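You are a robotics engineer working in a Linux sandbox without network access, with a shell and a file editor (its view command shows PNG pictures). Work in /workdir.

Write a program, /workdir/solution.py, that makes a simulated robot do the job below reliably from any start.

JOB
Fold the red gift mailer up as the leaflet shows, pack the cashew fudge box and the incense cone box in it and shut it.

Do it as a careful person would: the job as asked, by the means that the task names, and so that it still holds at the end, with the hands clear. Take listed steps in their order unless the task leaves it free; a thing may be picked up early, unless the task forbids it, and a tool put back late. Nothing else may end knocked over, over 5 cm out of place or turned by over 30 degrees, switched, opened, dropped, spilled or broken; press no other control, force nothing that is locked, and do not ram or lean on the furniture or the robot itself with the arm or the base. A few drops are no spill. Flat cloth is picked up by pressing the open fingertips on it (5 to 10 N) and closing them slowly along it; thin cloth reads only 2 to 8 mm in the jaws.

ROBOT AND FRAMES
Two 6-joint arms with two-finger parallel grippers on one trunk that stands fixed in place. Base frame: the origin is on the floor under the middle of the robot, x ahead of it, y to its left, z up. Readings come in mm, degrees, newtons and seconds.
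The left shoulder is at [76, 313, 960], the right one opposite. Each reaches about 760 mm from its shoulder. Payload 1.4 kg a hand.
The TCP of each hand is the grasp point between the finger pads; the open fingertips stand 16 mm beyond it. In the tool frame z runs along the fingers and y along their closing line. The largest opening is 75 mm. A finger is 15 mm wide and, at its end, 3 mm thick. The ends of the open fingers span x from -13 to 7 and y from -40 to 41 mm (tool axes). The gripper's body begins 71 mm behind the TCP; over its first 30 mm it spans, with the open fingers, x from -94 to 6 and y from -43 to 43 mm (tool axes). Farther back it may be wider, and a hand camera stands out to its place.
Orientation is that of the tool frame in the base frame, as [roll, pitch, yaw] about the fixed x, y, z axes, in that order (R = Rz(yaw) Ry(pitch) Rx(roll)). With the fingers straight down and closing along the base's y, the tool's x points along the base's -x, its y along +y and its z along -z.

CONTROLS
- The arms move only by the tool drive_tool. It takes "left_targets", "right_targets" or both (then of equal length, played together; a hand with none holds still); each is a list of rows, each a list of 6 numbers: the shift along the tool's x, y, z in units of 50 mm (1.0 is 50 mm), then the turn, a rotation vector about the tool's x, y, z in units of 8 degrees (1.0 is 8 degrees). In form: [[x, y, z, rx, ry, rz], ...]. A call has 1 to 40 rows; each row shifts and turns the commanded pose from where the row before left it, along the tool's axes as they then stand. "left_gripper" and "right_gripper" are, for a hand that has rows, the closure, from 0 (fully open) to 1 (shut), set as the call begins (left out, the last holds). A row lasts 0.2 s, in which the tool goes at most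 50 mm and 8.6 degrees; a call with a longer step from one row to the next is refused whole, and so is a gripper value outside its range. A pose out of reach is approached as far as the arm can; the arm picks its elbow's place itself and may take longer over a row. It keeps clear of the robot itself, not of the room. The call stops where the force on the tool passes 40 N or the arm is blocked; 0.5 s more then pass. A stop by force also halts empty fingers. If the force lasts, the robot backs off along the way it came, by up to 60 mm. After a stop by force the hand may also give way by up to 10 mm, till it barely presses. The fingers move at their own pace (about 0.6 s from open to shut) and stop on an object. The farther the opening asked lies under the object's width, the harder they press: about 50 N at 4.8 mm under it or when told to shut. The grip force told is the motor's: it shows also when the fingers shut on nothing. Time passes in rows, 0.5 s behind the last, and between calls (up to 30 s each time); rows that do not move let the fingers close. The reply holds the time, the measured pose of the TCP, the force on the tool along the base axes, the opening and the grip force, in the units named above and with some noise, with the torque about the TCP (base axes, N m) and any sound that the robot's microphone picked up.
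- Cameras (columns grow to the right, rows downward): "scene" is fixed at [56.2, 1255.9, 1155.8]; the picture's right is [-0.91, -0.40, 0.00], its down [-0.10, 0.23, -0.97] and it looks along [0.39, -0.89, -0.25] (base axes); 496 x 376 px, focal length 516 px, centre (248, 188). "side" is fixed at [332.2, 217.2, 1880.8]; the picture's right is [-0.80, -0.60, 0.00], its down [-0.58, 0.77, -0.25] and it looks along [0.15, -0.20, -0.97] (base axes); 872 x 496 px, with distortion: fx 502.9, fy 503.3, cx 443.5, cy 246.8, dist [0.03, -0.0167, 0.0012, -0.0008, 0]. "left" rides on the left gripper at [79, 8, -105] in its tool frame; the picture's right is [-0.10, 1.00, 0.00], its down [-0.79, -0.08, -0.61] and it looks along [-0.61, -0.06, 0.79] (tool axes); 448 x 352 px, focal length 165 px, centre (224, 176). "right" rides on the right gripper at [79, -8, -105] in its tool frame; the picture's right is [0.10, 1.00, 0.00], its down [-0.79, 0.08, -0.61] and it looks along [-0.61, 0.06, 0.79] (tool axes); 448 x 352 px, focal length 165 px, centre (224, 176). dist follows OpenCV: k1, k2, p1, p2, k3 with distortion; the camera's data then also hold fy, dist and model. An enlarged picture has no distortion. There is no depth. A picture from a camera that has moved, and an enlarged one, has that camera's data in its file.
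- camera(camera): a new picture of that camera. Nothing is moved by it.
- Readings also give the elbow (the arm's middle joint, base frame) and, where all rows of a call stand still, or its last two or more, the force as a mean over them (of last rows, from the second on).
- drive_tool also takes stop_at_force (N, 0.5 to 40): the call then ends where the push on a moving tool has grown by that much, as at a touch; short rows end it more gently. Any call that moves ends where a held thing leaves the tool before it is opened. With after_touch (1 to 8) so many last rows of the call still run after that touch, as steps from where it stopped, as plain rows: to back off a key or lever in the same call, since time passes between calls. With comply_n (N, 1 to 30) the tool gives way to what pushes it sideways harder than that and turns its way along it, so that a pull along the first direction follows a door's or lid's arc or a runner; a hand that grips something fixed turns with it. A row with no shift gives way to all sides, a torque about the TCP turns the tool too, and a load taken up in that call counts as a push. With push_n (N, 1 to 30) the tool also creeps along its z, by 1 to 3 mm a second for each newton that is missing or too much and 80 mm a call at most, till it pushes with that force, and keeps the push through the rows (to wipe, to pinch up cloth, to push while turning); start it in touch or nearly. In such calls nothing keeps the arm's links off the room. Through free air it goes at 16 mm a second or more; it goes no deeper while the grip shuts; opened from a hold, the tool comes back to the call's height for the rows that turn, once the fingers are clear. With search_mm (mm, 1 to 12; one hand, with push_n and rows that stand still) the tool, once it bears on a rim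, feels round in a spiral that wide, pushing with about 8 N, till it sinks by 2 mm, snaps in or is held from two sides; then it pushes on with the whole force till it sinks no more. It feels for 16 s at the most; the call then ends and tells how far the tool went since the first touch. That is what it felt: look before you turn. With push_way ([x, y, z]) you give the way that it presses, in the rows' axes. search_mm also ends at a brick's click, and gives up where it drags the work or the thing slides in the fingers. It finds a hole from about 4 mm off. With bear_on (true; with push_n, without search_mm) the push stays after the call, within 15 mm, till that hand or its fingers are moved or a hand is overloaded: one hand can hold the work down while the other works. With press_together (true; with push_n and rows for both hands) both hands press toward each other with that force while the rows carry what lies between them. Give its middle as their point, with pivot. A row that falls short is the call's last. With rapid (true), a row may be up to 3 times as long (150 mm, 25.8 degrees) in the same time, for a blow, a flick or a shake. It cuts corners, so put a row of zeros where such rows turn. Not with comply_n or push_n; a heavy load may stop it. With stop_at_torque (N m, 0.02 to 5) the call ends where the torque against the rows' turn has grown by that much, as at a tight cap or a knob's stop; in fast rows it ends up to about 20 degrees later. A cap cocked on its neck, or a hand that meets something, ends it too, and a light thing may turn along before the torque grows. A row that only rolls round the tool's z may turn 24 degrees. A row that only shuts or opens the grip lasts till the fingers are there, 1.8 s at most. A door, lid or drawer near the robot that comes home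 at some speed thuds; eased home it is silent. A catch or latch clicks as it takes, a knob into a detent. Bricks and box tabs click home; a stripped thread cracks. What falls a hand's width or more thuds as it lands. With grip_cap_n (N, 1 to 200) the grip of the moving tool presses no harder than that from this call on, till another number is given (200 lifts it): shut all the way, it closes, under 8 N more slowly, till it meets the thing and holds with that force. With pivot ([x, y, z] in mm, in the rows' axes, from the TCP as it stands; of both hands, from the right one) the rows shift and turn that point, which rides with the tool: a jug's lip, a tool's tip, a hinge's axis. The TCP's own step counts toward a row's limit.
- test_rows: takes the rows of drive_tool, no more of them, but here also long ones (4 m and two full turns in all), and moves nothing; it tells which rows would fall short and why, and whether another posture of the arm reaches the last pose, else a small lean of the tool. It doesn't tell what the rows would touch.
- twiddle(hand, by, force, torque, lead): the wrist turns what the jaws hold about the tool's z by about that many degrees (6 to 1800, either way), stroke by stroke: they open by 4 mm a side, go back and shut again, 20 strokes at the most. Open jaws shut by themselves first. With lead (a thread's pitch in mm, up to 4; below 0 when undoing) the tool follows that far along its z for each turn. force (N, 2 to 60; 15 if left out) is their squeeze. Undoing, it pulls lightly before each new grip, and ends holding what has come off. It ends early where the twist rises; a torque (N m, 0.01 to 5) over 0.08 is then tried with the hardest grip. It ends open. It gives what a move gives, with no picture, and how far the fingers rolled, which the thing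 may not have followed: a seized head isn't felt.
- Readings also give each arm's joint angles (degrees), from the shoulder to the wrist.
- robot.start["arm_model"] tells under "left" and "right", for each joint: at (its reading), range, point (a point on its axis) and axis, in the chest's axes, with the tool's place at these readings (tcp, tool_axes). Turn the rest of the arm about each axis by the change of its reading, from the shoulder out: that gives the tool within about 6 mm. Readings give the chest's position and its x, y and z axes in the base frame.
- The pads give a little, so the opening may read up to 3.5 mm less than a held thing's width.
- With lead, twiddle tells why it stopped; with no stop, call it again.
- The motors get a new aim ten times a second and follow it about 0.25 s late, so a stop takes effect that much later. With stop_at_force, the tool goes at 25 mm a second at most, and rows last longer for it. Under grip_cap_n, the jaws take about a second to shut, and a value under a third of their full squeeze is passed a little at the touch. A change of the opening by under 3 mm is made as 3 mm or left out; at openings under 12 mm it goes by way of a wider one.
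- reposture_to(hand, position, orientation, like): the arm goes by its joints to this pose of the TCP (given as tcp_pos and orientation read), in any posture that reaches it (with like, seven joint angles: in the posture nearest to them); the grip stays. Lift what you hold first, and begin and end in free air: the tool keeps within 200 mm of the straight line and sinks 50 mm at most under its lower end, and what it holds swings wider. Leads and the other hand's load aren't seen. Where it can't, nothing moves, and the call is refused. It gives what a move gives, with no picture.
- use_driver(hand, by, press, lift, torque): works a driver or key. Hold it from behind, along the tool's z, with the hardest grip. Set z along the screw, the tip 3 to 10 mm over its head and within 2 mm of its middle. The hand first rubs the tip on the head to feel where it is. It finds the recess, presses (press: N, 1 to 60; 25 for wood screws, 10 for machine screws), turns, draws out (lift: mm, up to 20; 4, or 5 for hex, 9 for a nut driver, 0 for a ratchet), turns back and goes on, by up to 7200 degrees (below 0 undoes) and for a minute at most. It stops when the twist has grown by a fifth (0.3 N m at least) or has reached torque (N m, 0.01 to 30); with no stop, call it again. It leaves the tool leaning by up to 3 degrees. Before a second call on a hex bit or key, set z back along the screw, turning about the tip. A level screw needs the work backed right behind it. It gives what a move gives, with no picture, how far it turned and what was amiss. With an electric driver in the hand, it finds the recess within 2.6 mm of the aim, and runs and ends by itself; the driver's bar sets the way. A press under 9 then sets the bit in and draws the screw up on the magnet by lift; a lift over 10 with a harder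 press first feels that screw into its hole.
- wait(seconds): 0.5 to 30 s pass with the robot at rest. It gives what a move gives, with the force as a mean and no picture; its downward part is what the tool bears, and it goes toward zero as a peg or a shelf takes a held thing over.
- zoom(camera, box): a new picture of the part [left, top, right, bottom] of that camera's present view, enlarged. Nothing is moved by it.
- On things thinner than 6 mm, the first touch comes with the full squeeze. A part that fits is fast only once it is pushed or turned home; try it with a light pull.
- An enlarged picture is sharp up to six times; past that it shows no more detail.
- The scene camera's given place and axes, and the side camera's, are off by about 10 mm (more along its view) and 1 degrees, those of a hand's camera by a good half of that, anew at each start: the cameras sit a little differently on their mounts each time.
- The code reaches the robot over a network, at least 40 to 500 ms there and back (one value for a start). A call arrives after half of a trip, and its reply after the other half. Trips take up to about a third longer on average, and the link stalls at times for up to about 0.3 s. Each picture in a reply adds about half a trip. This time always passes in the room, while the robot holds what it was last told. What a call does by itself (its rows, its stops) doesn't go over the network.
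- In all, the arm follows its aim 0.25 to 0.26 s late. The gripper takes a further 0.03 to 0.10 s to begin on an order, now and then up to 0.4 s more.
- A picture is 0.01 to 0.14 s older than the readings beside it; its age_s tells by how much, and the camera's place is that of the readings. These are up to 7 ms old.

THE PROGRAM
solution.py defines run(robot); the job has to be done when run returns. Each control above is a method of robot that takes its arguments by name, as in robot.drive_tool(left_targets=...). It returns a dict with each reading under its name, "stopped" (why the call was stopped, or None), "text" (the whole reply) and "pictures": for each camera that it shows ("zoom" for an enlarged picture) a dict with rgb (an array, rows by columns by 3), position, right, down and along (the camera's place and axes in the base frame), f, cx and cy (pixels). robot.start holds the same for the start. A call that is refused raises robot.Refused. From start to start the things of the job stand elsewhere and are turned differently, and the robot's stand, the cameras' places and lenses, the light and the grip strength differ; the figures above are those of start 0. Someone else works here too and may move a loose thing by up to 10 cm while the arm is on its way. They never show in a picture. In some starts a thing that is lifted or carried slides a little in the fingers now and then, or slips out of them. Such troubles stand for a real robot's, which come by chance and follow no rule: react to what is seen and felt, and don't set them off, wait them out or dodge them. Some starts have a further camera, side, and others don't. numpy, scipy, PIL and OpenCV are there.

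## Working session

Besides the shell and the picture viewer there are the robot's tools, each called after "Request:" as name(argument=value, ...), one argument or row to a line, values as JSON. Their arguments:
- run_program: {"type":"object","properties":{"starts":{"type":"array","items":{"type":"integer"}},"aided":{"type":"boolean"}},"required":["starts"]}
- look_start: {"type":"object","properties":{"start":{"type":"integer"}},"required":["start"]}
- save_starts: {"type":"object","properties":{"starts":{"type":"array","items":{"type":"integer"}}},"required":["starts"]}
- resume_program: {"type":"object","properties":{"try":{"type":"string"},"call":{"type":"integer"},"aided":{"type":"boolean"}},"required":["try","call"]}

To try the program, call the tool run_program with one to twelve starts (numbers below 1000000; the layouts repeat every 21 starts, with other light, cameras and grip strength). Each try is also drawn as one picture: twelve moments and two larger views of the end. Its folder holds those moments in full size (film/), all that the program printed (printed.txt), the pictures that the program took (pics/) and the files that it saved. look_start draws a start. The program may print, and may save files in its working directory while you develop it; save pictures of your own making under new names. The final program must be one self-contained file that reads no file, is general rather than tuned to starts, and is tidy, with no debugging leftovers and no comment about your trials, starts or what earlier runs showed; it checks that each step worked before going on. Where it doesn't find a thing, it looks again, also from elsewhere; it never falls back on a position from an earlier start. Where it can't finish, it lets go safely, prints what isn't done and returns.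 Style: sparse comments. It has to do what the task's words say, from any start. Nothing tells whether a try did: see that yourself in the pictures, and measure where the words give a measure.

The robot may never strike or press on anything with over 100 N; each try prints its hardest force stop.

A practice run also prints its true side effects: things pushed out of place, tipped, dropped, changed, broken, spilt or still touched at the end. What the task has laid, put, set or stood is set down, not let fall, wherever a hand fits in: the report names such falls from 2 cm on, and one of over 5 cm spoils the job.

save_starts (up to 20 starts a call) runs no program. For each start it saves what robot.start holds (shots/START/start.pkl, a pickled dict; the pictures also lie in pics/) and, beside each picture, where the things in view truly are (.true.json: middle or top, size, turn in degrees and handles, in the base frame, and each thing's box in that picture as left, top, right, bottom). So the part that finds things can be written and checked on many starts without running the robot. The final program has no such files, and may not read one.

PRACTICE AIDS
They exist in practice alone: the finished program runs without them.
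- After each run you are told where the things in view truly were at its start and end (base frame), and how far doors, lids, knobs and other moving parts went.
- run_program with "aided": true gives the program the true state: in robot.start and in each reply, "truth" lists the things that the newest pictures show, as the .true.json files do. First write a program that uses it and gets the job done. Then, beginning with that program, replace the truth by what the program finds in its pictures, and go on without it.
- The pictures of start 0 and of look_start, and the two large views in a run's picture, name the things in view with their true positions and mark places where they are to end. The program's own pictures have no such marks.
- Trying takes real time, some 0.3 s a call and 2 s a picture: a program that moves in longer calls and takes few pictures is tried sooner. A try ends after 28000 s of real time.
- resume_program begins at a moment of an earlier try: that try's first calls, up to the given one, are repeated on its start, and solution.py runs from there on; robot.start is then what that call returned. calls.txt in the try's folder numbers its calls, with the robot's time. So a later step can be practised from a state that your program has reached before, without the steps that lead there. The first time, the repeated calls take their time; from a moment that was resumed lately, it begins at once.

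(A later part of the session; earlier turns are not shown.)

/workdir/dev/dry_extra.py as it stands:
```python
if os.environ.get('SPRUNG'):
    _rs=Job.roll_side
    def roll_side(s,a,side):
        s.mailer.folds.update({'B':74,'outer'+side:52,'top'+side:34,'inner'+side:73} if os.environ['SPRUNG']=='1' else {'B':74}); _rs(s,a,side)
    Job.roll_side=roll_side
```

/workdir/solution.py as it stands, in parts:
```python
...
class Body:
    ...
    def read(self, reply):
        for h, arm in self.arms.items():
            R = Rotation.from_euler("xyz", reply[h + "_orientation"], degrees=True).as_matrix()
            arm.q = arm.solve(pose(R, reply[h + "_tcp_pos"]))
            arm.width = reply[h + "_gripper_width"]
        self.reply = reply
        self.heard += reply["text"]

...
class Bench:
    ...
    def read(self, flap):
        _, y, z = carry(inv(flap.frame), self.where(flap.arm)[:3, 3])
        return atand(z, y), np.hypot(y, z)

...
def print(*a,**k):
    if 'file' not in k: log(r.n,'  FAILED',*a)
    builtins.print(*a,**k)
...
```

```bash
cd /workdir && cat src/b_arm.py
```

```text
# -------------------------------------------------------------------- arms

JOINTS = [0, 1, 3, 4, 5, 6]
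LOWEST = vec(-140, -60, 24, -85, 6, -114)
HIGHEST = vec(165, 112, 168, 85, 174, 114)
STIFFNESS = vec(1.4, 1.4, 1.4, 0.175, 0.175, 0.175)  # N m per degree
FLANGE = vec([[0, 0, 1], [0, 1, 0], [-1, 0, 0]])
WRIST = vec(-44, 0, -166.3)
TIP, HEEL = vec(0, 0, 16), vec(6, 0, -68)

# Error model of an arm: base pose, joint zeros, play, sag and camera mount.
ERROR_MEAN = np.r_[np.zeros(12), 0, .1, .05, .15, .12, .2, 0, .02, .02, .35, .35, 0, np.zeros(6)]
ERROR_SPREAD = np.r_[8, 8, 8, 1, 1.2, 1, .7, 1.2, 1.2, 2.5, 2.5, 2.5,
                     .15, .01, .01, .1, .1, .2, .001, .03, .03, .2, .2, .001, 7, 7, 9, .6, .6, .6]


class Arm:
    def __init__(self, name, model, chest):
        self.name = name
        self.side = 1 if name == "left" else -1
        self.root = vec(*model["point"][0][:2], model["point"][1][2]) + chest
        self.error = ERROR_MEAN.copy()
        self.mount = np.eye(4)
        self.q = self.goal = self.sent = None
        self.way = np.zeros(6)
        self.bias = np.zeros(6)
        self.force = np.zeros(3)
        self.point = TIP
        self.opening = self.width = 75.0
        self.load = np.zeros((0, 4))
        self.adrift = True

    def chain(self, q):
        """Tool pose, joint points and joint axes of the ideal arm."""
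        q = np.moveaxis(vec(q), -1, 0)
        R1 = about(2, -self.side * q[0])
        R2, R3, R4 = (R1 @ about(1, a) for a in (q[1], q[1] + q[2] - 90, q[1] + q[2] + q[3] - 90))
        R5 = R4 @ about(2, self.side * (q[4] - 90))
        R = R5 @ about(0, -self.side * q[5]) @ FLANGE
        shoulder = self.root + 20 * R1[..., 0]
        elbow = shoulder + 264 * R2[..., 2]
        cuff = elbow + R3 @ vec(245, 0, 60)
        wrist = cuff + 74 * R4[..., 0]
        points = np.stack([self.root + 0 * elbow, shoulder, elbow, cuff, wrist, wrist], -2)
        axes = np.stack([-self.side * R1[..., 2], R1[..., 1], R1[..., 1], R1[..., 1],
                         self.side * R4[..., 2], -self.side * R5[..., 0]], -2)
        return pose(R, wrist - R @ WRIST), points, axes

    def solve(self, T):
        """Joint angles of the ideal arm; the elbow reads under its limit where T is too far."""
        R = T[..., :3, :3]
        w = T[..., :3, 3] + R @ WRIST - self.root
        turn = atand(w[..., 1], w[..., 0])
        L = about(2, -turn) @ R @ FLANGE.T
        pitch = atand(-L[..., 2, 0], L[..., 0, 0])
        swing = np.degrees(np.arcsin(np.clip(L[..., 1, 0], -1, 1)))
        roll = atand(-L[..., 1, 2], L[..., 1, 1])
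        r = np.hypot(w[..., 0], w[..., 1]) - 20 - 74 * cosd(pitch)
        z = w[..., 2] + 74 * sind(pitch)
        fore = np.hypot(245, 60)
        c = (r * r + z * z - 264 ** 2 - fore ** 2) / (2 * 264 * fore)
        bend = np.degrees(np.arccos(np.clip(c, -1, 1)))
        q2 = atand(r, z) - atand(fore * sind(bend), 264 + fore * cosd(bend))
        q3 = bend + atand(60, 245)
        return np.stack([-self.side * turn, q2, q3 - 100 * np.maximum(c - 1, 0), pitch + 90 - q2 - q3,
                         90 + self.side * swing, -self.side * roll], -1)

    def weight(self, q):
        """Torque of gravity on each joint."""
        T, P, X = self.chain(q)
        P = np.moveaxis(P, -2, 0)
        hand = T[..., :3, 3] + T[..., :3, :3] @ vec(-42, 0, -92)
        links = [(0, P[0]), (1.24, (P[1] + P[2]) / 2), (.85, (P[2] + P[3]) / 2),
                 (.46, (P[3] + 3 * P[4]) / 4), (.35, P[4]), (.55, hand)]
        arms = np.stack([sum(m * (c - P[i]) for m, c in links[i:]) for i in range(6)], -2)
        return 9.81e-3 * (X[..., 1] * arms[..., 0] - X[..., 0] * arms[..., 1])

    def slack(self, q, way, error):
        load = self.weight(q)
        play = np.tanh(load / 0.02)
        play[..., 0] = way
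        return error[6:12] + error[12:18] * play + error[18:24] * load

    def footing(self, error):
        return shift(self.root) @ nudge(error[:6]) @ shift(-self.root)

    def model(self, q, way, error):
        return self.footing(error) @ self.chain(q + self.slack(q, way, error))[0]

    def tool(self, q=None):
        """Where the tool truly is at the motor angles q."""
        return self.model(self.q if q is None else q, 0, self.error)

    def angles(self, T):
        q = self.solve(inv(self.footing(self.error)) @ T)
        return q - self.slack(q - self.error[6:12], 0, self.error)

    def reach(self, poses):
        """Motor angles that put the working point at the poses; at a joint's limit the hand leans a little."""
        def miss(q, T):
            D = inv(T) @ self.tool(q) @ shift(self.point)
            return np.r_[D[:3, 3], 0.3 * rotvec(D[:3, :3])]

        angles = self.angles(vec(poses) @ shift(-self.point))
        for q, T in zip(angles, poses):
            if room_in_joints(q).min() < 1:
                fit = least_squares(miss, np.clip(q, LOWEST + 2, HIGHEST - 2), args=(T,), bounds=(LOWEST + 1, HIGHEST - 1),
                                    ftol=1e-3)
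                if norm(fit.fun) > 4.5:
                    raise Failed(f"a place is beyond the {self.name} arm's reach")
                q[:] = fit.x
        return angles

    def eye(self, q=None):
        return self.tool(q) @ self.mount @ nudge(self.error[24:])

    def at(self, point=None):
        return carry(self.tool(), self.point if point is None else point)

    def lever(self, q, point):
        """Motion of a tool point (m) per radian of each joint."""
        T, P, X = self.chain(q)
        return np.cross(X, carry(T, point) - P) / 1000

    def friction(self, q):
        return vec(.37, .45 + .115 * abs(self.weight(q)[1]), 1, .9, .8, .7)

    def command(self, q, force):
        """Motor aims that hold q against friction while the tool pushes with force."""
        aim = q + self.way * self.friction(q) - vec(0, .25, 0, .1, 0, 0) + self.bias
        aim += self.lever(q, self.point) @ force / STIFFNESS
        return np.clip(aim, LOWEST - 2.5, HIGHEST + 2.5)

    def push(self):
        """Force that the tool exerts, from how far the three big joints trail their aims."""
        lag = (self.sent - self.q - self.way * self.friction(self.q) + vec(0, .25, 0, .1, 0, 0)) * STIFFNESS
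        trust = 1 / (STIFFNESS * self.friction(self.q))
        return np.linalg.lstsq(self.lever(self.q, self.point) * trust[:, None], lag * trust, rcond=None)[0]


def room_in_joints(q):
    return np.minimum(q - LOWEST, HIGHEST - q)


class Body:
    """Moves both arms along true poses, making up for their friction and softness."""

    def __init__(self, robot):
        self.robot = robot
        start = robot.start
        self.arms = {h: Arm(h, start["arm_model"][h], np.round(start["chest position"])) for h in HANDS}
        self.left, self.right = self.arms.values()
        self.fixed_cameras = [name for name in start["pictures"] if name not in HANDS]
        self.heard = ""
        self.read(start)
        for h, arm in self.arms.items():
            arm.goal = arm.sent = arm.q
            picture = start["pictures"][h]
            arm.mount = inv(arm.chain(arm.q)[0]) @ pose(facing(picture["along"], picture["right"]), picture["position"])

    def other(self, arm):
        return self.right if arm is self.left else self.left

    def call(self, control, **arguments):
        try:
            return getattr(self.robot, control)(**arguments)
        except self.robot.Refused as refusal:
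            raise Failed(refusal) from None

    def read(self, reply):
        for h, arm in self.arms.items():
            R = Rotation.from_euler("xyz", reply[h + "_orientation"], degrees=True).as_matrix()
            arm.q = arm.solve(pose(R, reply[h + "_tcp_pos"]))
            arm.width = reply[h + "_gripper_width"]
        self.reply = reply
        self.heard += reply["text"]

    def reposture(self, arm, q):
        T = arm.chain(q)[0]
        angles = Rotation.from_matrix(T[:3, :3]).as_euler("xyz", degrees=True)
        self.read(self.call("reposture_to", hand=arm.name, position=T[:3, 3].tolist(), orientation=angles.tolist(),
                            like=np.insert(q, 2, 0).tolist()))
        arm.sent, arm.adrift = q, False

    def anchor(self, arm):
        """Make the measured pose the commanded one, which is unknown after a stop or a shortfall."""
        with contextlib.suppress(Failed):
            self.reposture(arm, arm.q)

    def rows(self, arm, plan, fade):
        rows = []
        for q, arm.force in plan:
            arm.way = np.clip(arm.way + (q - arm.goal) / 0.12, -1, 1)
            arm.bias *= np.exp(-np.abs(q - arm.goal) / fade)
            aim = arm.command(q, arm.force)
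            for parts in range(1, 40):
                T = arm.chain(np.linspace(arm.sent, aim, parts + 1))[0]
                D = inv(T[:-1]) @ T[1:]
                steps = np.c_[D[:, :3, 3] / 50, rotvec(D[:, :3, :3]) / 8]
                if norm(steps.reshape(-1, 3)).max() < 0.99:
                    break
            rows += steps.tolist()
            arm.goal, arm.sent = q, aim
        return rows

    def drive(self, arm, plan=(), rest=0, fade=3, **options):
        """plan: motor angles and force for each row; rest: rows that stand still after them."""
        stops = list(plan) + [plan[-1] if plan else (arm.goal, arm.force)] * max(rest, not plan)
        rows, other = self.rows(arm, stops, fade), self.other(arm)
        for i in range(0, len(rows), 40):
            self.read(self.call("drive_tool", **options, **{
                arm.name + "_targets": rows[i:i + 40], arm.name + "_gripper": float(np.clip(1 - arm.opening / 75, 0, 1))}))
            short = vec(re.findall(r"short by ([\d.]+) mm and ([\d.]+) deg", self.reply["text"])).reshape(-1, 2)
            reason = self.reply["stopped"] or "falls short" * bool((short > (4.5, 12)).any())
            if reason:
                for each in (arm, other):
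                    each.sent, each.adrift = each.q, True
                if "left the tool" in reason and not len(arm.load):
                    if norm(other.force):
                        self.drive(other)
                    return self.drive(arm, plan[np.argmin([norm(q - arm.q) for q, _ in plan] + [np.inf]):], rest, fade, **options)
                for each in (arm, other):
                    self.anchor(each)
                    each.goal, each.way, each.force = each.q, np.zeros(6), np.zeros(3)
                raise Failed("an arm " + reason)
            arm.adrift |= short.size > 0
        if short.size and norm(arm.force) < 4:
            self.anchor(arm)

    def track(self, arm, way, step=12.0, turn=6.0):
        """Rows through poses of the arm's working point; each is T or (T, force)."""
        S, F = arm.tool(arm.goal) @ shift(arm.point), arm.force
        poses, forces = [], []
        for item in way:
            T, G = item if isinstance(item, tuple) else (item, np.zeros(3))
            n = int(np.ceil(max(norm(T[:3, 3] - S[:3, 3]) / step, norm(rotvec(S[:3, :3].T @ T[:3, :3])) / turn,
                                norm(G - F) / 2.5, 1)))
            for f in np.arange(1, n + 1) / n:
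                poses.append(blend(S, T, f))
                forces.append(F + f * (G - F))
            S, F = T, G
        return list(zip(arm.reach(poses), forces))

    def move(self, arm, *way, step=12.0, turn=6.0, rest=0):
        self.drive(arm, self.track(arm, way, step, turn), rest)

    def follow(self, arm, *way, most=3.0, step=8.0):
        """Move from stop to stop, adding up to the force most for what the arm has trailed."""
        for stop in way:
            self.drive(arm, self.track(arm, [stop], step), fade=25)
            limit = most * norm(arm.lever(arm.q, arm.point)) / STIFFNESS + 0.3
            arm.bias = np.clip(arm.bias + 0.6 * (arm.goal - arm.q), -limit, limit)

    def swing(self, arm, *stops):
        """Move by the joints through the stops, slowing down toward the last."""
        stops = vec([arm.goal, *stops])
        way = np.r_[0, np.abs(np.diff(stops, axis=0)).max(1).cumsum()]
        left = np.r_[0, 0.6, 2, 4.3, 7.4, np.arange(11.4, way[-1], 5)]
        rows = np.transpose([np.interp(way[-1] - left[left <= way[-1]][::-1], way, q) for q in stops.T])
        self.drive(arm, [(q, np.zeros(3)) for q in rows])

    def settle(self, arm, within=1.2, tries=4):
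        for _ in range(tries):
            if norm(arm.at() - carry(arm.tool(arm.goal), arm.point)) < within:
                return
            miss = arm.goal - arm.q
            off = np.abs(miss) * norm(arm.lever(arm.q, arm.point)) * 17.5 > within / 2
            back = off & (miss * arm.way < 0.9 * np.abs(miss))
            arm.bias = np.where(back, 0, arm.bias + 0.8 * np.clip(miss, -1, 1) * off)
            arm.way = np.where(off, np.sign(miss), arm.way)
            self.drive(arm)

    def grip(self, arm, opening, rest=3, **options):
        arm.opening = opening
        self.drive(arm, rest=rest, **options)
```

```bash
cd /workdir; (python3 dev/t_fit.py '095_start51*' move | awk '{ if ($3<"q0.65" || NF<4) print }' | tail -8;  python3 dev/t_fit.py '09[35]_*' fail | grep -vE " s1[13] " | tail -40) 2>&1 | cut -c1-120
```

```text
095511/364 s12 q0.64 [ 2. -1.] 0.2 B=84/88
306 time 0.59 off [2.8 4.8] q [68.5 75.1 84.9]
093425/200 s5 q0.81 [-1. -1.] 0.5 earFR=28/-17
093425/634 s19 q0.90 [-1.  1.] -0.2 tuck=99/89
093426/200 s5 q0.87 [-0. -1.] -0.1 earFR=25/-24
093426/640 s19 q0.92 [-1.  2.] 0.2 tuck=107/88
093433/631 s19 q0.89 [-2. -1.] -1.1 tuck=76/89
093435/158 s3 q0.78 [2. 4.] -1.3 
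093435/184 s4 q0.86 [5. 2.] -1.1 
093435/214 s5 q0.84 [5. 1.] -1.1 earFR=27/-15
093435/245 s6 q0.81 [-4.  8.] -1.8 
093435/261 s7 q0.79 [-3.  7.] -1.7 
093435/306 s9 q0.86 [-1.  5.] -1.4 
093435/331 s10 q0.82 [-2.  7.] -0.8 B=87/84
093435/590 s17 q0.86 [-3.  6.] -1.5 
093435/644 s19 q0.90 [3. 3.] -1.2 tuck=107/89 wingL=89/95
093436/188 s5 q0.86 [ 2. -2.] 0.9 earFR=30/-18
093436/370 s12 q0.80 [0. 0.] 0.4 B=92/88
093438/191 s5 q0.82 [1. 0.] 0.0 earFR=25/-17
095511/364 s12 q0.64 [ 2. -1.] 0.2 B=84/88
095511/616 s19 q0.91 [-1.  0.] -0.5 tuck=97/88
095512/613 s19 q0.90 [-1. -1.] 1.2 tuck=99/88
095513/636 s19 q0.91 [-1.  2.] 0.1 tuck=75/89
095515/261 s9 q0.87 [1. 1.] 0.3 B=87/84
095515/351 s12 q0.85 [-1. -1.] -0.0 B=92/88
095516/616 s19 q0.87 [-0. -0.] -0.2 tuck=102/89
095517/188 s5 q0.88 [-1. -4.] -0.7 earFR=-40/-30
095517/619 s19 q0.93 [-1. -0.] -0.7 tuck=77/89
095518/565 s18 q0.85 [ 5. -1.] 0.1 wingR=92/99
095518/596 s19 q0.89 [1. 2.] -0.4 tuck=106/89
095521/176 s5 q0.83 [-1. -1.] 0.2 earFR=1/-17
095521/359 s12 q0.85 [-1. -1.] 0.5 B=92/88
095521/613 s19 q0.90 [-0.  0.] -0.2 tuck=104/89
095522/157 s4 q0.81 [ 0. -0.] -0.2 earBL=14/-36
095522/581 s19 q0.91 [-1.  1.] 0.2 tuck=77/89
095523/190 s5 q0.75 [0. 2.] -0.6 earFR=-30/-16
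095523/237 s7 q0.76 [-3.  1.] -0.6 B=80/83
095523/266 s8 q0.76 [-2. -2.] -0.6 B=79/83
095523/282 s9 q0.79 [-2. -1.] -0.5 B=79/83
095523/307 s10 q0.77 [1. 1.] -0.3 B=80/83
095523/636 s19 q0.89 [-2.  3.] -0.5 tuck=97/89
390 time 0.57 off [2.9 5.6] q [65.9 74.7 82.2]
```

```bash
cd /workdir && cat src/c_space.py src/e_table.py
```

```text
# -------------------------------------------------------------- free space

def panel_dots(outline, cell=5):
    (x0, y0, _), (x1, y1, _) = outline.min(0), outline.max(0)
    inside = [(x, y, 0) for x in np.arange(x0, x1, cell) for y in np.arange(y0, y1, cell)
              if cv2.pointPolygonTest(np.float32(outline[:, :2]), (x, y), False) > 0]
    rim = [np.linspace(a, b, int(norm(b - a) / cell) + 2)[1:] for a, b in zip(outline, np.roll(outline, -1, 0))]
    return np.concatenate([inside] + rim)


PANEL_DOTS = {name: panel_dots(panel[3]) for name, panel in PANELS.items()}
BEAM = vec([(-80, -405, 700), (157, 405, 895)])


def hand_balls(opening):
    """Balls (x, y, z, radius) that cover a hand, in the tool's frame."""
    fingers = [(13, -8, 3, 3.5), (4, -17, 4.5, 5), (-7, -26, 6, 6), (-19, -41, 10, 7.5), (-33, -64, 16, 10),
               (-51, -96, 22, 13)]
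    balls = [(x, s * (opening + thick) / 2, z, r) for z, back, thick, r in fingers for s in (-1, 1)
             for x in np.linspace(back + r, 8 - r, int((7 - back) / r / 1.5) + 1)]
    balls += [(x, y, -71, 14) for x in np.linspace(-83, -5, 5) for y in (-31, 0, 31)]
    balls += [(x, 0, -117, 13) for x in (0, 18, 36, 54)] + [(-44, 0, z, 33) for z in (-110, -140, -170)]
    return vec(balls + [(85, 0, -115, 27), (-80, 0, -93, 17)])


def arm_balls(arm, q):
    """Centres and radii of balls that cover an arm, for one posture or many."""
    T, P, X = arm.chain(q + arm.slack(q, 0, arm.error))
    P, X = np.moveaxis(P, -2, 0), np.moveaxis(X, -2, 0)
    hand = np.r_[hand_balls(arm.width if len(arm.load) else arm.opening), arm.load]
    swivel = arm.side * X[4]
    rods = [(P[4] + 45 * swivel, P[4] + 72 * swivel, 38, 2), (P[4] + 45 * swivel, P[3], 28, 3),
            (P[3] - 14 * X[3], P[3] + 14 * X[3], 39, 2), (P[2], (P[1] + P[2]) / 2, 45, 4),
            (P[3], P[2] + 60 * np.cross(unit(P[3] - P[2]), X[2]), 34, 8)]
    links = np.concatenate([np.linspace(a, b, n, axis=-2) for a, b, _, n in rods], -2)
    centres = np.concatenate([hand[:, :3] @ np.swapaxes(T[..., :3, :3], -1, -2) + T[..., None, :3, 3], links], -2)
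    return carry(arm.footing(arm.error), centres), np.r_[hand[:, 3], [r for _, _, r, n in rods for _ in range(n)]]


class Space:
    """How far an arm stays from the trunk, the table, given dots and the other arm in given postures."""

    CELL = 8
    FAR = 675
    RNG = np.random.default_rng(0)

    def __init__(self, arm, table, dots, other=None, postures=()):
        self.arm, self.table = arm, table
        self.corner = vec(-40, -640, table - 16)
        cells = np.float32(self.corner) + self.CELL * np.moveaxis(np.indices((100, 180, 70), np.float32), 0, -1)
        free = np.ones(cells.shape[:3], bool)
        free[self.index(np.r_[dots, [self.corner]], free)] = False
        for q in postures:
            for centre, radius in zip(*arm_balls(other, q)):
                near = tuple(slice(max(i - 7, 0), i + 8) for i in self.index(centre, free))
                free[near] &= norm(cells[near] - centre) > radius + 14
        self.field = distance_transform_edt(free, self.CELL)

    def index(self, P, grid):
        cell = np.clip(np.rint((P - self.corner) / self.CELL), 0, vec(grid.shape) - 1)
        return tuple(np.moveaxis(cell.astype(int), -1, 0))

    def distance(self, P):
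        trunk = norm(P - np.clip(P, *BEAM)) - 8
        return np.minimum(self.field[self.index(P, self.field)], np.minimum(trunk, self.FAR - P[..., 0]))

    def clearance(self, q):
        P, radius = arm_balls(self.arm, q)
        return (np.minimum(self.distance(P), P[..., 2] - self.table - 22) - radius).min(-1)

    def route(self, start, end, margin=24):
        """A short way through the joints' space, low where the hand is laden, as a list of stops."""
        size, parts = vec(8, 7, 6, 4, 3, 1.5), sind(np.linspace(4, 86, 19)[:, None]) ** 2
        ends = self.clearance(vec(start, end)) - 4
        best, via = np.inf, np.linspace(start, end, 4)[1:3]
        for spread in (0, 50, 120, 200, 120, 60, 200, 100, 40, 25) * 4:
            jump = self.RNG.normal(size=(80, 1, 6)) + 0.6 * self.RNG.normal(size=(80, 2, 6))
            vias = np.clip(via + spread * jump[:80 if spread else 1] / size, LOWEST + 2, HIGHEST - 2)
            stops = np.concatenate([0 * vias[:, :1] + start, vias, 0 * vias[:, :1] + end], 1)
            q = (stops[:, :-1, None] + parts * np.diff(stops, axis=1)[:, :, None]).reshape(len(stops), -1, 6)
            need = np.minimum(ends[0] + 0.1 * norm((q - start) * size), ends[1] + 0.1 * norm((q - end) * size))
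            lack = np.maximum(np.minimum(need, margin) - self.clearance(q), 0)
            cost = norm(np.diff(stops, axis=1) * size).sum(1) + 60 * lack.max(1) + 10 * lack.sum(1)
            if len(self.arm.load):
                cost += 4 * self.arm.chain(q)[0][..., 2, 3].max(1)
            k = cost.argmin()
            if cost[k] < best:
                best, via, worst = cost[k], vias[k], lack[k].max()
            if worst == 0 and spread < 100 or worst < 0.7 * margin and spread == 25:
                return [*via, end]
        raise Failed(f"no free way for the {self.arm.name} arm")


def crowding(arm, T, card, table, others):
    """How much room the arm lacks with its working point at the poses T; only the fingertips may touch."""
    q = arm.angles(T @ shift(-arm.point))
    P, radius = arm_balls(arm, q)
    wish = radius + np.interp(radius, (3.5, 5, 6, 10, 14), (-9, -1, 2.5, 8, 13))
    lacks = [wish + CARD / 2 - card.query(P, distance_upper_bound=62)[0], 1.3 * (wish + table - P[..., 2] + 4 * (radius > 7)),
             0.7 * (radius + 24 - norm(P - np.clip(P, *BEAM))),
             1.3 * (vec(10, 10, 20, 12, 10, 10) - room_in_joints(q))]
    lacks += [0.6 * (radius + size + 30 - tree.query(P, distance_upper_bound=125)[0]) for size, tree in others]
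    return sum(np.maximum(lack.max(-1), 0) ** 2 for lack in lacks)


def ease(arm, poses, mailers, other, postures):
    """Turn the hand away from the wished poses, smoothly and as little as gives it room."""
    rng = np.random.default_rng(0)
    cards = [cKDTree(mailer.dots()) for mailer in mailers]
    P, radius = arm_balls(other, vec(postures))
    others = [(size, cKDTree(P[:, (radius > low) & (radius <= high)].reshape(-1, 3)))
              for low, size, high in ((0, 7, 10), (10, 14, 20), (20, 31, 33), (33, 38, 99))]
    wished = vec(poses)[:, None]
    turns = np.zeros((len(poses), 3))
    for spread in (9, 4, 2):
        tries = turns[:, None] + unit(rng.normal(size=(160, 3))) * np.linspace(0, 1, 160)[:, None] ** 0.45 * spread
        choices = wished @ pose(rot(tries.reshape(-1, 3)).reshape(len(poses), -1, 3, 3))
        total, before = np.zeros(1), []
        for i, card in enumerate(cards):
            steps = total + (norm(tries[i, :, None] - tries[i - 1]) / 6) ** 2 * (i > 0)
            before.append(steps.argmin(1))
            total = (steps.min(1) + (norm(tries[i]) / 10) ** 2
                     + crowding(arm, choices[i], card, mailers[i].place[2, 3], others))
        picks = [total.argmin()]
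        for links in before[:0:-1]:
            picks.insert(0, links[picks[0]])
        turns = tries[range(len(picks)), picks]
    return choices[range(len(picks)), picks]


# --------------------------------------------------------------- the table

GOODS = {"cashew fudge box": vec(115, 52, 18), "incense cone box": vec(100, 40, 17)}
FIRST = next(iter(GOODS))
CORNERS = block((-.5, .5), (-.5, .5), (0, 1))


def likeness(view, name, reddened):
    """Positive on a box's own colour and its print, negative on wood, brass and red card, nothing on glare."""
    r, g, b = np.moveaxis(view.rgb / (view.rgb.sum(-1, keepdims=True) + 30), -1, 0)
    green = (g > np.where(reddened, 0.62 * r, r + 0.02)) & (g > 1.08 * b + 0.02)
    purple = (b > g + np.where(reddened & (r < 2 * b), 0.015, 0.08)) & (r > g + 0.02)
    own, other = (green, purple) if "fudge" in name else (purple, green)
    own = cv2.morphologyEx(np.uint8(own & (view.hidden == 0)), cv2.MORPH_CLOSE, np.ones((3, 3), np.uint8))
    for outline in cv2.findContours(own, cv2.RETR_EXTERNAL, cv2.CHAIN_APPROX_SIMPLE)[0]:
        cv2.fillConvexPoly(own, cv2.convexHull(outline), 1)
    return np.float32(np.where(own, 1, -0.6 * (other | (r > b + 0.1) | (b > r + 0.1))) * (view.hidden == 0))


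def box_fit(view, evidence, corners):
    """How much more the inside of a box's outline looks like it than the outside."""
    hull = cv2.convexHull(np.float32(view.project(corners)))[:, 0]
    side = np.roll(hull, -1, 0) - hull
    length = norm(side)
    s = np.linspace(0, length.sum(), 48, endpoint=False)
    k = np.searchsorted(length.cumsum(), s, "right")
    x = hull[k] + unit(side[k]) * (s - length.cumsum()[k] + length[k])[:, None]
    across = unit(side[k])[:, None, ::-1] * (1, -1) * (vec(1, 2, 4, 7) * max(length.sum() / 330, 0.4))[:, None]
    step = sample(evidence, x[:, None] - across) - sample(evidence, x[:, None] + across)
    return step.mean(1)[view.sees(x)].sum() / (view.sees(x).sum() + 8) / 1.6


def find_box(view, name, mailer, inside=False):
    """The place of a box's underside, in the mailer or outside it, or None."""
    def within(P):
        return (np.abs(carry(inv(mailer.place), P)[..., :2]) < ((75, 52) if inside else (115, 75))).all(-1)

    table, poses, reddened = mailer.place[2, 3], mailer.poses(), 0 * view.hidden
    if inside:
        view.paint(reddened, carry(mailer.place, block((-95, 95), (-60, 60), (3, 38))), convex=True)
    for panel, (_, _, _, outline) in PANELS.items():
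        corners = carry(poses[panel], outline)
        if corners[:, 2].max() > table + 30:
            view.paint(view.hidden, np.maximum(corners, (-np.inf, -np.inf, table + 23)))
    evidence, size = likeness(view, name, reddened > 0), GOODS[name]
    grid = table_grid(table + 18, 4)[20:320, 40:190]
    plan = np.maximum(sample(evidence, view.project(grid)), -0.3)
    allowed = within(grid) == inside
    yaws, rough = np.arange(0, 180, 12), []
    for yaw in yaws:
        shape = np.zeros((41, 41), np.float32)
        for margin, weight in ((30, -0.25), (0, 1)):
            cv2.fillPoly(shape, [np.int32(8 * cv2.boxPoints(((20, 20), (size[:2] + margin) / 4, float(yaw))))], weight, shift=3)
        rough.append(cv2.filter2D(plan, -1, shape))
    best, fits = np.max(rough, 0), []
    while allowed.any() and len(fits) < 3:
        k = np.unravel_index(np.where(allowed, best, -np.inf).argmax(), best.shape)
        fits.append(climb(lambda x: box_fit(view, evidence, carry(flat_pose(*x, table + 3), CORNERS * size)),
                          vec(*grid[k][:2], yaws[np.argmax(rough, 0)[k]]), (6, 3, 1.5, 0.7)))
        allowed &= norm(grid - grid[k]) > 150
    fits = [(score, *x) for x, score in fits if within(vec(*x[:2], table)) == inside and score > (0.32 if inside else 0.37)]
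    return flat_pose(*max(fits)[1:], table + 3) if fits else None


def spot_box(views, name, mailer):
    places = (find_box(view, name, mailer) for view in views)
    return next((place for place in places if place is not None), None)


class Table:
    """Where the table's near edge runs and what stands on it."""

    CELL = 5

    def __init__(self, views, blank):
        self.z = blank.place[2, 3]
        grid = table_grid(self.z, self.CELL)
        x, y = grid[..., 0], grid[..., 1]
        under = np.zeros(x.shape, np.uint8)
        under[self.index(blank.dots())] = 1
        under = cv2.dilate(under, np.ones((5, 5), np.uint8)) > 0
        looks, wood, glare, cold = np.zeros((4,) + x.shape)
        for view in views:
            xy = view.project(grid)
            rgb, seen = sample(view.rgb, xy), view.sees(xy) & ~under
            warmth = rgb @ (1, 0, -1) / (rgb.sum(-1) + 10)
            middle = seen & (np.abs(x - 510) < 170) & (np.abs(y - 100) < 500)
            if middle.sum() > 500:
                warm = warmth > 0.5 * np.median(warmth[middle])
                looks += seen
                wood += seen & warm & (redness(rgb) < 0.12)
                glare += seen & ~warm & (rgb[..., 0] > 0.9 * np.median(rgb[middle, 0]))
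                cold += seen & (warmth < -0.08)
        band = np.abs(y[:, 0] - 200) < 350
        gain = (looks - 2 * wood - 0.8 * glare)[band][:, x[0] < min(blank.place[0, 3] - 100, 380)].sum(0).cumsum()
        self.edge = max(240, self.CELL * (gain.argmax() + 0.5))
        taken = ((wood <= 0.25 * looks) & (x > Space.FAR) & ~under) | ((cold > 0.7 * looks) & (x > self.edge + 40))
        self.taken = cv2.morphologyEx(np.uint8(taken), cv2.MORPH_OPEN, np.ones((3, 3), np.uint8))
        self.field = distance_transform_edt(1 - self.taken, self.CELL)

    def index(self, P):
        cell = np.rint((np.clip(P[..., :2], (0, -700), (995, 895)) + (0, 700)) / self.CELL).astype(int)
        return cell[..., 1], cell[..., 0]

    def mark_tray(self, a, b):
        """The tray lies round the two boxes at a and b."""
        tray = ((a + b)[:2] / 2 + (0, 700)) / self.CELL, vec(200, 170) / self.CELL, atand(*(b - a)[1::-1])
        taken = cv2.fillPoly(self.taken.copy(), [np.int32(8 * cv2.boxPoints(tray))], 1, shift=3)
        self.field = distance_transform_edt(1 - taken, self.CELL)

    def room(self, P):
        return self.field[self.index(P)].min(-1)

    def lack(self, mailer, margin=18, steps=0):
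        """How far the mailer, shifted by steps, comes too near to other things or to the edge."""
        rim = on_panels(mailer.poses(), RIM_PANEL, RIM)
        feet = carry(mailer.place, block((-75, 75), (-61.5, 61.5), [0])) + steps
        return (np.maximum(margin - self.room(rim[rim[:, 2] < self.z + 32] + steps), 0)
                + np.maximum(self.edge + 10 - feet[..., 0].min(-1), 0))

    def spot(self, mailer, wish, margin=18):
        """The free place nearest to the wished one."""
        place = flat_pose(*wish, self.z)
        steps = block(range(-30, 90, 3), range(-60, 120, 3), [0])
        lack = self.lack(Mailer(place, mailer.folds), margin, steps[:, None])
        return shift(steps[(norm(steps) + 8 * lack).argmin()]) @ place


# Where open fingertips may press to slide the flat blank: place, bearing, least way (mm) per degree of turn.
PADS = [(-135, 0, 0, 2), (135, 0, 0, 2), (-204, 0, 0, 1.8), (204, 0, 0, 1.8),
        (0, -88, 90, 4.3), (0, 93, 90, 4.3), (0, 272, 90, 3.2)]


def plan_slide(arm, table, mailer, goal):
    """The first leg of a way for the flat blank: the places it passes and where the hand presses on it."""
    def places(x):
        return pose(about(2, x[..., 2]), x * (1, 1, 0) + table.z * EZ)

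    def spread(T, P):
        return vec(P) @ np.swapaxes(T[..., :3, :3], -1, -2) + T[..., None, :3, 3]

    def room(T):
        rim = spread(T, RIM[::7])
        return np.min([table.room(rim), rim[..., 0].min(-1) - 100,
                       spread(T, [(0, 65, 0)])[..., 0, 0] - table.edge - 50], 0)

    start, spots = mailer.place, vec(PADS[:4] if mailer.folds["F"] > 5 else PADS)
    end = vec(*goal[:2, 3], yaw_of(goal))
    begin = vec(*start[:2, 3], end[2] + wrap(yaw_of(start) - end[2]))
    turns = sorted((begin[2], end[2]))
    nodes = np.random.default_rng(0).uniform((330, 110, turns[0] - 5), (540, 400, turns[1] + 5), (600, 3))
    nodes = np.r_[[begin, end], nodes[room(places(nodes)) > 22][:36]]
    legs = places(np.linspace(nodes[:, None] + 0 * nodes, nodes, 11, axis=2))
    free = room(legs)
    tight = np.maximum(np.minimum(22, np.minimum(free[..., :1] + np.arange(-4, 40, 4), free[..., -1:] - 4)) - free, 0)
    pads = vec([pose(lean(0, 0, edge + half), (u, v, CARD)) for u, v, edge, _ in spots for half in (0, 180)])
    hands = legs[:, :, None, ::2] @ pads[:, None]
    steps = norm(np.diff(hands[..., :3, 3], axis=-2))
    hands = np.concatenate([hands, shift(0, 0, 50) @ hands[..., ::5, :, :]], -3)
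    need = np.abs(nodes[:, None, 2] - nodes[:, 2])[..., None] / 5 * np.repeat(spots[:, 3], 2)
    fit = ((room_in_joints(arm.angles(hands @ shift(-TIP))).min(-1) > 10) & (hands[..., 0, 3] > table.edge + 45)
           & (spread(hands, block((-96, 102), (-30, 30), [0]))[..., 0].min(-1) > BEAM[1, 0] + 25)).all(-1)
    costs = np.where(fit, 200 + steps.sum(-1) + 150 * (need / (steps.min(-1) + 0.5)) ** 3, np.inf)
    total, before = dijkstra((costs.min(-1) + 6 * tight.max(-1) ** 2).T, indices=1, return_predecessors=True)
    if total[0] > 3500:
        raise Failed("no free way for the blank")
    return legs[0, before[0]], pads[costs[0, before[0]].argmin()]
```

```bash
cd /workdir && grep -E "look .* d([3-9][0-9]|[0-9]{3}) " runs/08[2-6]_*/log.txt runs/09[356]_*/log.txt | cut -c6-130 | head -40; echo; grep -h FAILED runs/08[56]_*/log.txt runs/09[356]_*/log.txt | cut -d' ' -f2- | sort | uniq -c | cut -c1-200; cat dev/sum.py
```

```text
082_start106/log.txt:77  look 459,191,6 d50 q92
082_start111/log.txt:66  look 412,156,-32 d92 q96
082_start113/log.txt:65  look 430,150,-23 d62 q95
082_start113/log.txt:186  look 440,202,-11 d34 q77 F=87 earFL=-11 earFR=-11
082_start114/log.txt:78  look 376,286,-100 d38 q96
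082_start114/log.txt:103  look 422,172,-22 d52 q95
082_start115/log.txt:72  look 424,156,-27 d75 q98
082_start116/log.txt:159  look 407,454,-4 d283 q79 F=17 earFL=-0 earFR=0 VIS tuck:0/-24
082_start119/log.txt:456  look 215,-56,-122 d288 q0 VIS F:90/83 B:90/84 off410 tilt14
082_start119/log.txt:462  look 145,26,-118 d282 q0 VIS F:90/83 B:90/84 off515 tilt14
082_start121/log.txt:66  look 418,150,-28 d82 q95
082_start124/log.txt:65  look 444,155,-24 d61 q96
082_start124/log.txt:480  look 287,235,-100 d134 q78
082_start125/log.txt:445  look 399,248,-85 d59 q85
085_start210/log.txt:68  look 510,204,-39 d67 q92
085_start210/log.txt:92  look 426,193,-16 d30 q97
085_start212/log.txt:65  look 513,260,41 d40 q91
085_start213/log.txt:65  look 444,162,-17 d36 q94
085_start217/log.txt:69  look 444,163,-17 d37 q95
085_start218/log.txt:64  look 435,160,-21 d47 q95
085_start228/log.txt:78  look 423,140,-31 d97 q92
085_start229/log.txt:65  look 470,184,-23 d74 q89
085_start229/log.txt:77  look 419,191,-19 d41 q94
085_start229/log.txt:89  look 402,196,-12 d44 q95
086_start316/log.txt:72  look 464,189,9 d61 q91
086_start317/log.txt:65  look 498,298,23 d85 q91
086_start317/log.txt:175  look 443,217,-6 d35 q86 F=87 earFL=-11 earFR=-11
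086_start320/log.txt:64  look 523,283,-31 d39 q95
086_start320/log.txt:76  look 471,204,-19 d71 q95
086_start320/log.txt:88  look 424,193,-15 d30 q95
086_start321/log.txt:67  look 414,152,-31 d90 q97
086_start323/log.txt:62  look 433,157,-20 d46 q96
086_start324/log.txt:66  look 454,385,-97 d64 q88
086_start324/log.txt:91  look 433,169,-20 d45 q94
086_start325/log.txt:78  look 433,165,-22 d55 q93
086_start331/log.txt:66  look 421,150,-27 d78 q92
086_start333/log.txt:139  look 424,156,-24 d65 q94
093_start325/log.txt:78  look 431,161,-23 d59 q94
093_start420/log.txt:65  look 470,208,-35 d108 q95
093_start421/log.txt:74  look 456,188,4 d46 q94

      2   FAILED find the blank: the blank has been moved
      4   FAILED find the blank: the right camera hardly sees the blank
      1   FAILED fold the back left ear in: an arm stopped in row 3 (left hand): the force on the tool passed its limit at 40 N (the readings are from after the stop); the commanded pose is now the me
      4   FAILED lay the blank ready: no free way for the blank
      1   FAILED lock the left wall: FORCED roll
      3   FAILED lock the right wall: FORCED roll
      3   FAILED pack the cashew fudge box: the box is not in the jaws
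      1   FAILED pack the incense cone box: no free way for the right arm
      1   FAILED pack the incense cone box: the box is not in the mailer
      1   FAILED pack the incense cone box: the box is not to be seen
# sum.py RUNGLOB [from to] : compact logs
import sys,glob,re
a,b=(list(map(int,sys.argv[2:]))+[0,0])[:2]
for d in sorted(glob.glob('/workdir/runs/'+sys.argv[1]+'*')):
    out=[d[14:]+':']; k=-1
    for l in open(d+'/log.txt'):
        w=l.split()
        if w[0]=='==': k=int(w[1]); out.append(('\n' if a<=k<b else '')+f'#{k}'); continue
        if a<=k<b: out.append('| '+' '.join(w).replace('[ ','[').replace('. ',' ')[:150])
        elif 'look' in w[:2] and (len(w)>5 or int(w[4][1:])<62 or k>1 and int(w[3][1:])>30): out.append(' '.join((w[3:5] if int(w[4][1:])<62 or int(w[3][1:])>30 else [])+w[5:]).replace('ear',''))
        elif re.search('FAILED|GAVE|END|!!|BACKOFF',l): out.append('<'+' '.join(w)[:110]+'>')
    print(*out)
```

```bash
cd /workdir && cat dev/force.py; grep -E "FAILED (pack|find|lay)" runs/08[56]_*/log.txt runs/09[356]_*/log.txt | cut -c6-150; grep -h "END" runs/086_*/log.txt
```

```text
PLACES={0: (498.0, 226.0, -86.0), 1: (571.0, 233.0, 50.0), 2: (480.0, 270.0, 43.0), 3: (487.0, 167.0, -61.0), 4: (405.0, 277.0, -39.0), 5: (469.0, 141.0, -56.0), 6: (387.0, 230.0, -92.0), 7: (498.0, 224.0, -60.0), 8: (449.0, 131.0, -61.0), 9: (415.0, 355.0, -148.0), 10: (501.0, 197.0, -133.0), 11: (390.0, 39.0, -13.0), 12: (490.0, 243.0, -59.0), 13: (362.0, 336.0, -56.0), 14: (395.0, 202.0, 0.0), 15: (409.0, 59.0, -99.0), 16: (459.0, 224.0, -81.0), 17: (481.0, 208.0, 26.0), 18: (437.0, 127.0, -124.0), 19: (457.0, 232.0, -95.0), 20: (474, 186, -21)}
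TRIES=4; DONE=set()
def layout():
    global LAY
    if 'LAY' not in globals(): LAY=min(PLACES,key=lambda k:apart(flat_pose(*PLACES[k],740),J.mailer.place)); log('layout',LAY,FORCE.get(LAY))
    return LAY
def forced(kind):
    if J.step and (kind,J.step) in FORCE.get(layout(),()) and (kind,J.step) not in DONE: DONE.add((kind,J.step)); return True
_grip=Body.grip; _swing=Body.swing
def grip(s,arm,opening,*a,**k):
    if opening==8 and forced('roll'): raise Failed('FORCED roll')
    _grip(s,arm,opening,*a,**k)
def swing(s,arm,*stops):
    if J.step: layout()
    if len(arm.load) and forced('drop'):
        f={14:.5,15:.75}[J.step]; S=vec([arm.goal,*stops]); P=arm.chain(S)[0][:,1,3]; y=P[0]+f*(P[-1]-P[0]); k=int(np.argmax(P>y))
        _swing(s,arm,*S[1:k],S[k-1]+(S[k]-S[k-1])*(y-P[k-1])/(P[k]-P[k-1])); _grip(s,arm,70); _grip(s,arm,0,6); raise Failed('FORCED drop')
    _swing(s,arm,*stops)
Body.grip=grip; Body.swing=swing
085_start227/log.txt:48   FAILED find the blank: the blank has been moved
086_start316/log.txt:423   FAILED pack the incense cone box: the box is not in the mailer
086_start316/log.txt:448   FAILED pack the incense cone box: the box is not to be seen
086_start321/log.txt:444   FAILED pack the cashew fudge box: the box is not in the jaws
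086_start328/log.txt:48   FAILED find the blank: the right camera hardly sees the blank
086_start328/log.txt:109   FAILED find the blank: the right camera hardly sees the blank
086_start328/log.txt:181   FAILED find the blank: the right camera hardly sees the blank
086_start328/log.txt:266   FAILED find the blank: the right camera hardly sees the blank
086_start330/log.txt:53   FAILED lay the blank ready: no free way for the blank
086_start330/log.txt:57   FAILED lay the blank ready: no free way for the blank
086_start330/log.txt:61   FAILED lay the blank ready: no free way for the blank
086_start330/log.txt:65   FAILED lay the blank ready: no free way for the blank
086_start333/log.txt:49   FAILED find the blank: the blank has been moved
093_start433/log.txt:433   FAILED pack the cashew fudge box: the box is not in the jaws
095_start515/log.txt:445   FAILED pack the incense cone box: no free way for the right arm
095_start523/log.txt:436   FAILED pack the cashew fudge box: the box is not in the jaws
END 20 595 2182s
END 20 592 1965s
END 20 630 2119s
END 20 630 2054s
END 20 731 2297s
END 20 553 1878s
END 20 647 2330s
END 11 622 2392s
END 0 266 704s
END 1 65 143s
END 20 630 2266s
END 20 687 2212s
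```

```bash
cd /workdir && cat src/*.py > solution.py && python3 - <<'E'
import ast,re,collections
s=open('/workdir/solution.py').read(); t=ast.parse(s)
names=collections.Counter(re.findall(r'[A-Za-z_]\w*',s))
defs=[n.name for n in ast.walk(t) if isinstance(n,(ast.FunctionDef,ast.ClassDef))]+[n.id for n in ast.walk(t) if isinstance(n,ast.Name) and isinstance(n.ctx,ast.Store)]+[n.attr for n in ast.walk(t) if isinstance(n,ast.Attribute) and isinstance(n.ctx,ast.Store)]+[a.asname or a.name for n in ast.walk(t) if isinstance(n,(ast.Import,ast.ImportFrom)) for a in n.names]
print('used once:',sorted({d for d in defs if names[d]<2}))
for f in ast.walk(t):
    if isinstance(f,ast.FunctionDef):
        st={n.id for n in ast.walk(f) if isinstance(n,ast.Name) and isinstance(n.ctx,ast.Store)}|{a.arg for a in f.args.args+f.args.kwonlyargs}
        ld={n.id for n in ast.walk(f) if isinstance(n,ast.Name) and isinstance(n.ctx,ast.Load)}
        u=st-ld-{'_','self'}
        if u: print(f.name,u)
print(max(map(len,s.split('\n'))),sum(len(l)>120 for l in s.split('\n')),len(s.split('\n')))
print([l for l in s.split('\n') if re.search(r'print\(|open\(|truth|trial|debug|pickle',l)])
E
python3 -c "import sys; sys.path.insert(0,'/workdir'); import solution; print(solution.run)"; awk 'length>120{print FILENAME": "FNR": "$0}' src/*.py; (time python3 dev/dry.py 3) 2>&1 | tail -8 | cut -c1-200
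```

```text
used once: ['JOINTS', 'run']
130 18 2009
['                print(f"{title}: {trouble}")', '        print("Not done: " + ", ".join(step[0] for step in steps))']
<function run at 0x7f12eb393d80>
src/b_arm.py: 108:                 fit = least_squares(miss, np.clip(q, LOWEST + 2, HIGHEST - 2), args=(T,), bounds=(LOWEST + 1, HIGHEST - 1),
src/b_arm.py: 213:                 arm.name + "_targets": rows[i:i + 40], arm.name + "_gripper": float(np.clip(1 - arm.opening / 75, 0, 1))}))
src/b_arm.py: 222:                     return self.drive(arm, plan[np.argmin([norm(q - arm.q) for q, _ in plan] + [np.inf]):], rest, fade, **options)
src/c_space.py: 101:     lacks = [wish + CARD / 2 - card.query(P, distance_upper_bound=62)[0], 1.3 * (wish + table - P[..., 2] + 4 * (radius > 7)),
src/d_sight.py: 143:         score = step[:, 5:-5] * ((red[:, 2:-10] > 0.17) & ((red[:, 10:-2] < 0.12) | plain) & seen[:, :-12] & seen[:, 12:])
src/d_sight.py: 264:         best = x[np.argsort(-sum(sample(red, view.project(P)).sum(1) for view, red in zip(views, reds)))[:10 + 4 * step]]
src/d_sight.py: 288:         shifted, mailer = snap_to_edges(views, mailer, doubts | {"lid": 0.1 if "lid" in unsure else doubts["lid"]}, (9, 5, 3))
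src/e_gauge.py: 132:         tips = find_fingertips([view for owner, _, view in self.views if owner is arm], arm.mount @ nudge(arm.error[24:]))
src/e_table.py: 55:             cv2.fillPoly(shape, [np.int32(8 * cv2.boxPoints(((20, 20), (size[:2] + margin) / 4, float(yaw))))], weight, shift=3)
src/e_table.py: 63:     fits = [(score, *x) for x, score in fits if within(vec(*x[:2], table)) == inside and score > (0.32 if inside else 0.37)]
src/g_steps.py: 224:             stop(a, np.interp(a, (-40, 20, 100), (48, 43, 38)), np.interp(a, (20, 65, top), (13, 21, 10))) for a in angles[1:]])
src/g_steps.py: 240:         self.move(other, pose(about(1, -s * (9 + attempt)), (-103 * s, 0, 5)) @ shift(103 * s, 0, 0) @ hold, step=5, turn=2)
src/g_steps.py: 244:                   *[flap.arc(a, 112, (tilt, -25), 0, 1.5) for a, tilt in ((50, 45), (70, 32), (88, 25))], step=8, turn=3)
src/g_steps.py: 251:             return Flap(arm, self.mailer.folds | {"B": wall}, name, 170).polar(angle, radius, lean_at(name, -30), **push)
src/g_steps.py: 278:             self.move(arm, stop(-146 * cosd(low - 3), 146 * sind(low - 3), 28), stop(-116 * cosd(low), 116 * sind(low), 28),
src/g_steps.py: 280:             self.follow(arm, stop(10, 104, 14, 2.2, 2), stop(24, 98, 8 + tilt / 2, 2.8, 3.5), stop(35, 88, 4 + tilt, 2, 4),
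src/g_steps.py: 496:         return at(carry(T, PANELS[panel][1] + (-15, reach, -2.5 - off)), about(0, -roll) @ lean(20, 0, 180), press * T[:3, 2])
src/g_steps.py: 511:         self.follow(arm, *[(on("tuck", 39, lid, 116, max(42 - lid, -33))[0], vec(0, back, -down)) for lid, back, down in (
3 11 lock the right wall [400. 202.] card=(-10,rf3,wingR,press_top)
3 13 lock the left wall [400. 202.] card=(-12,lj5,tuck,press_top)

real	0m22.926s
user	0m22.372s
sys	0m0.740s
```

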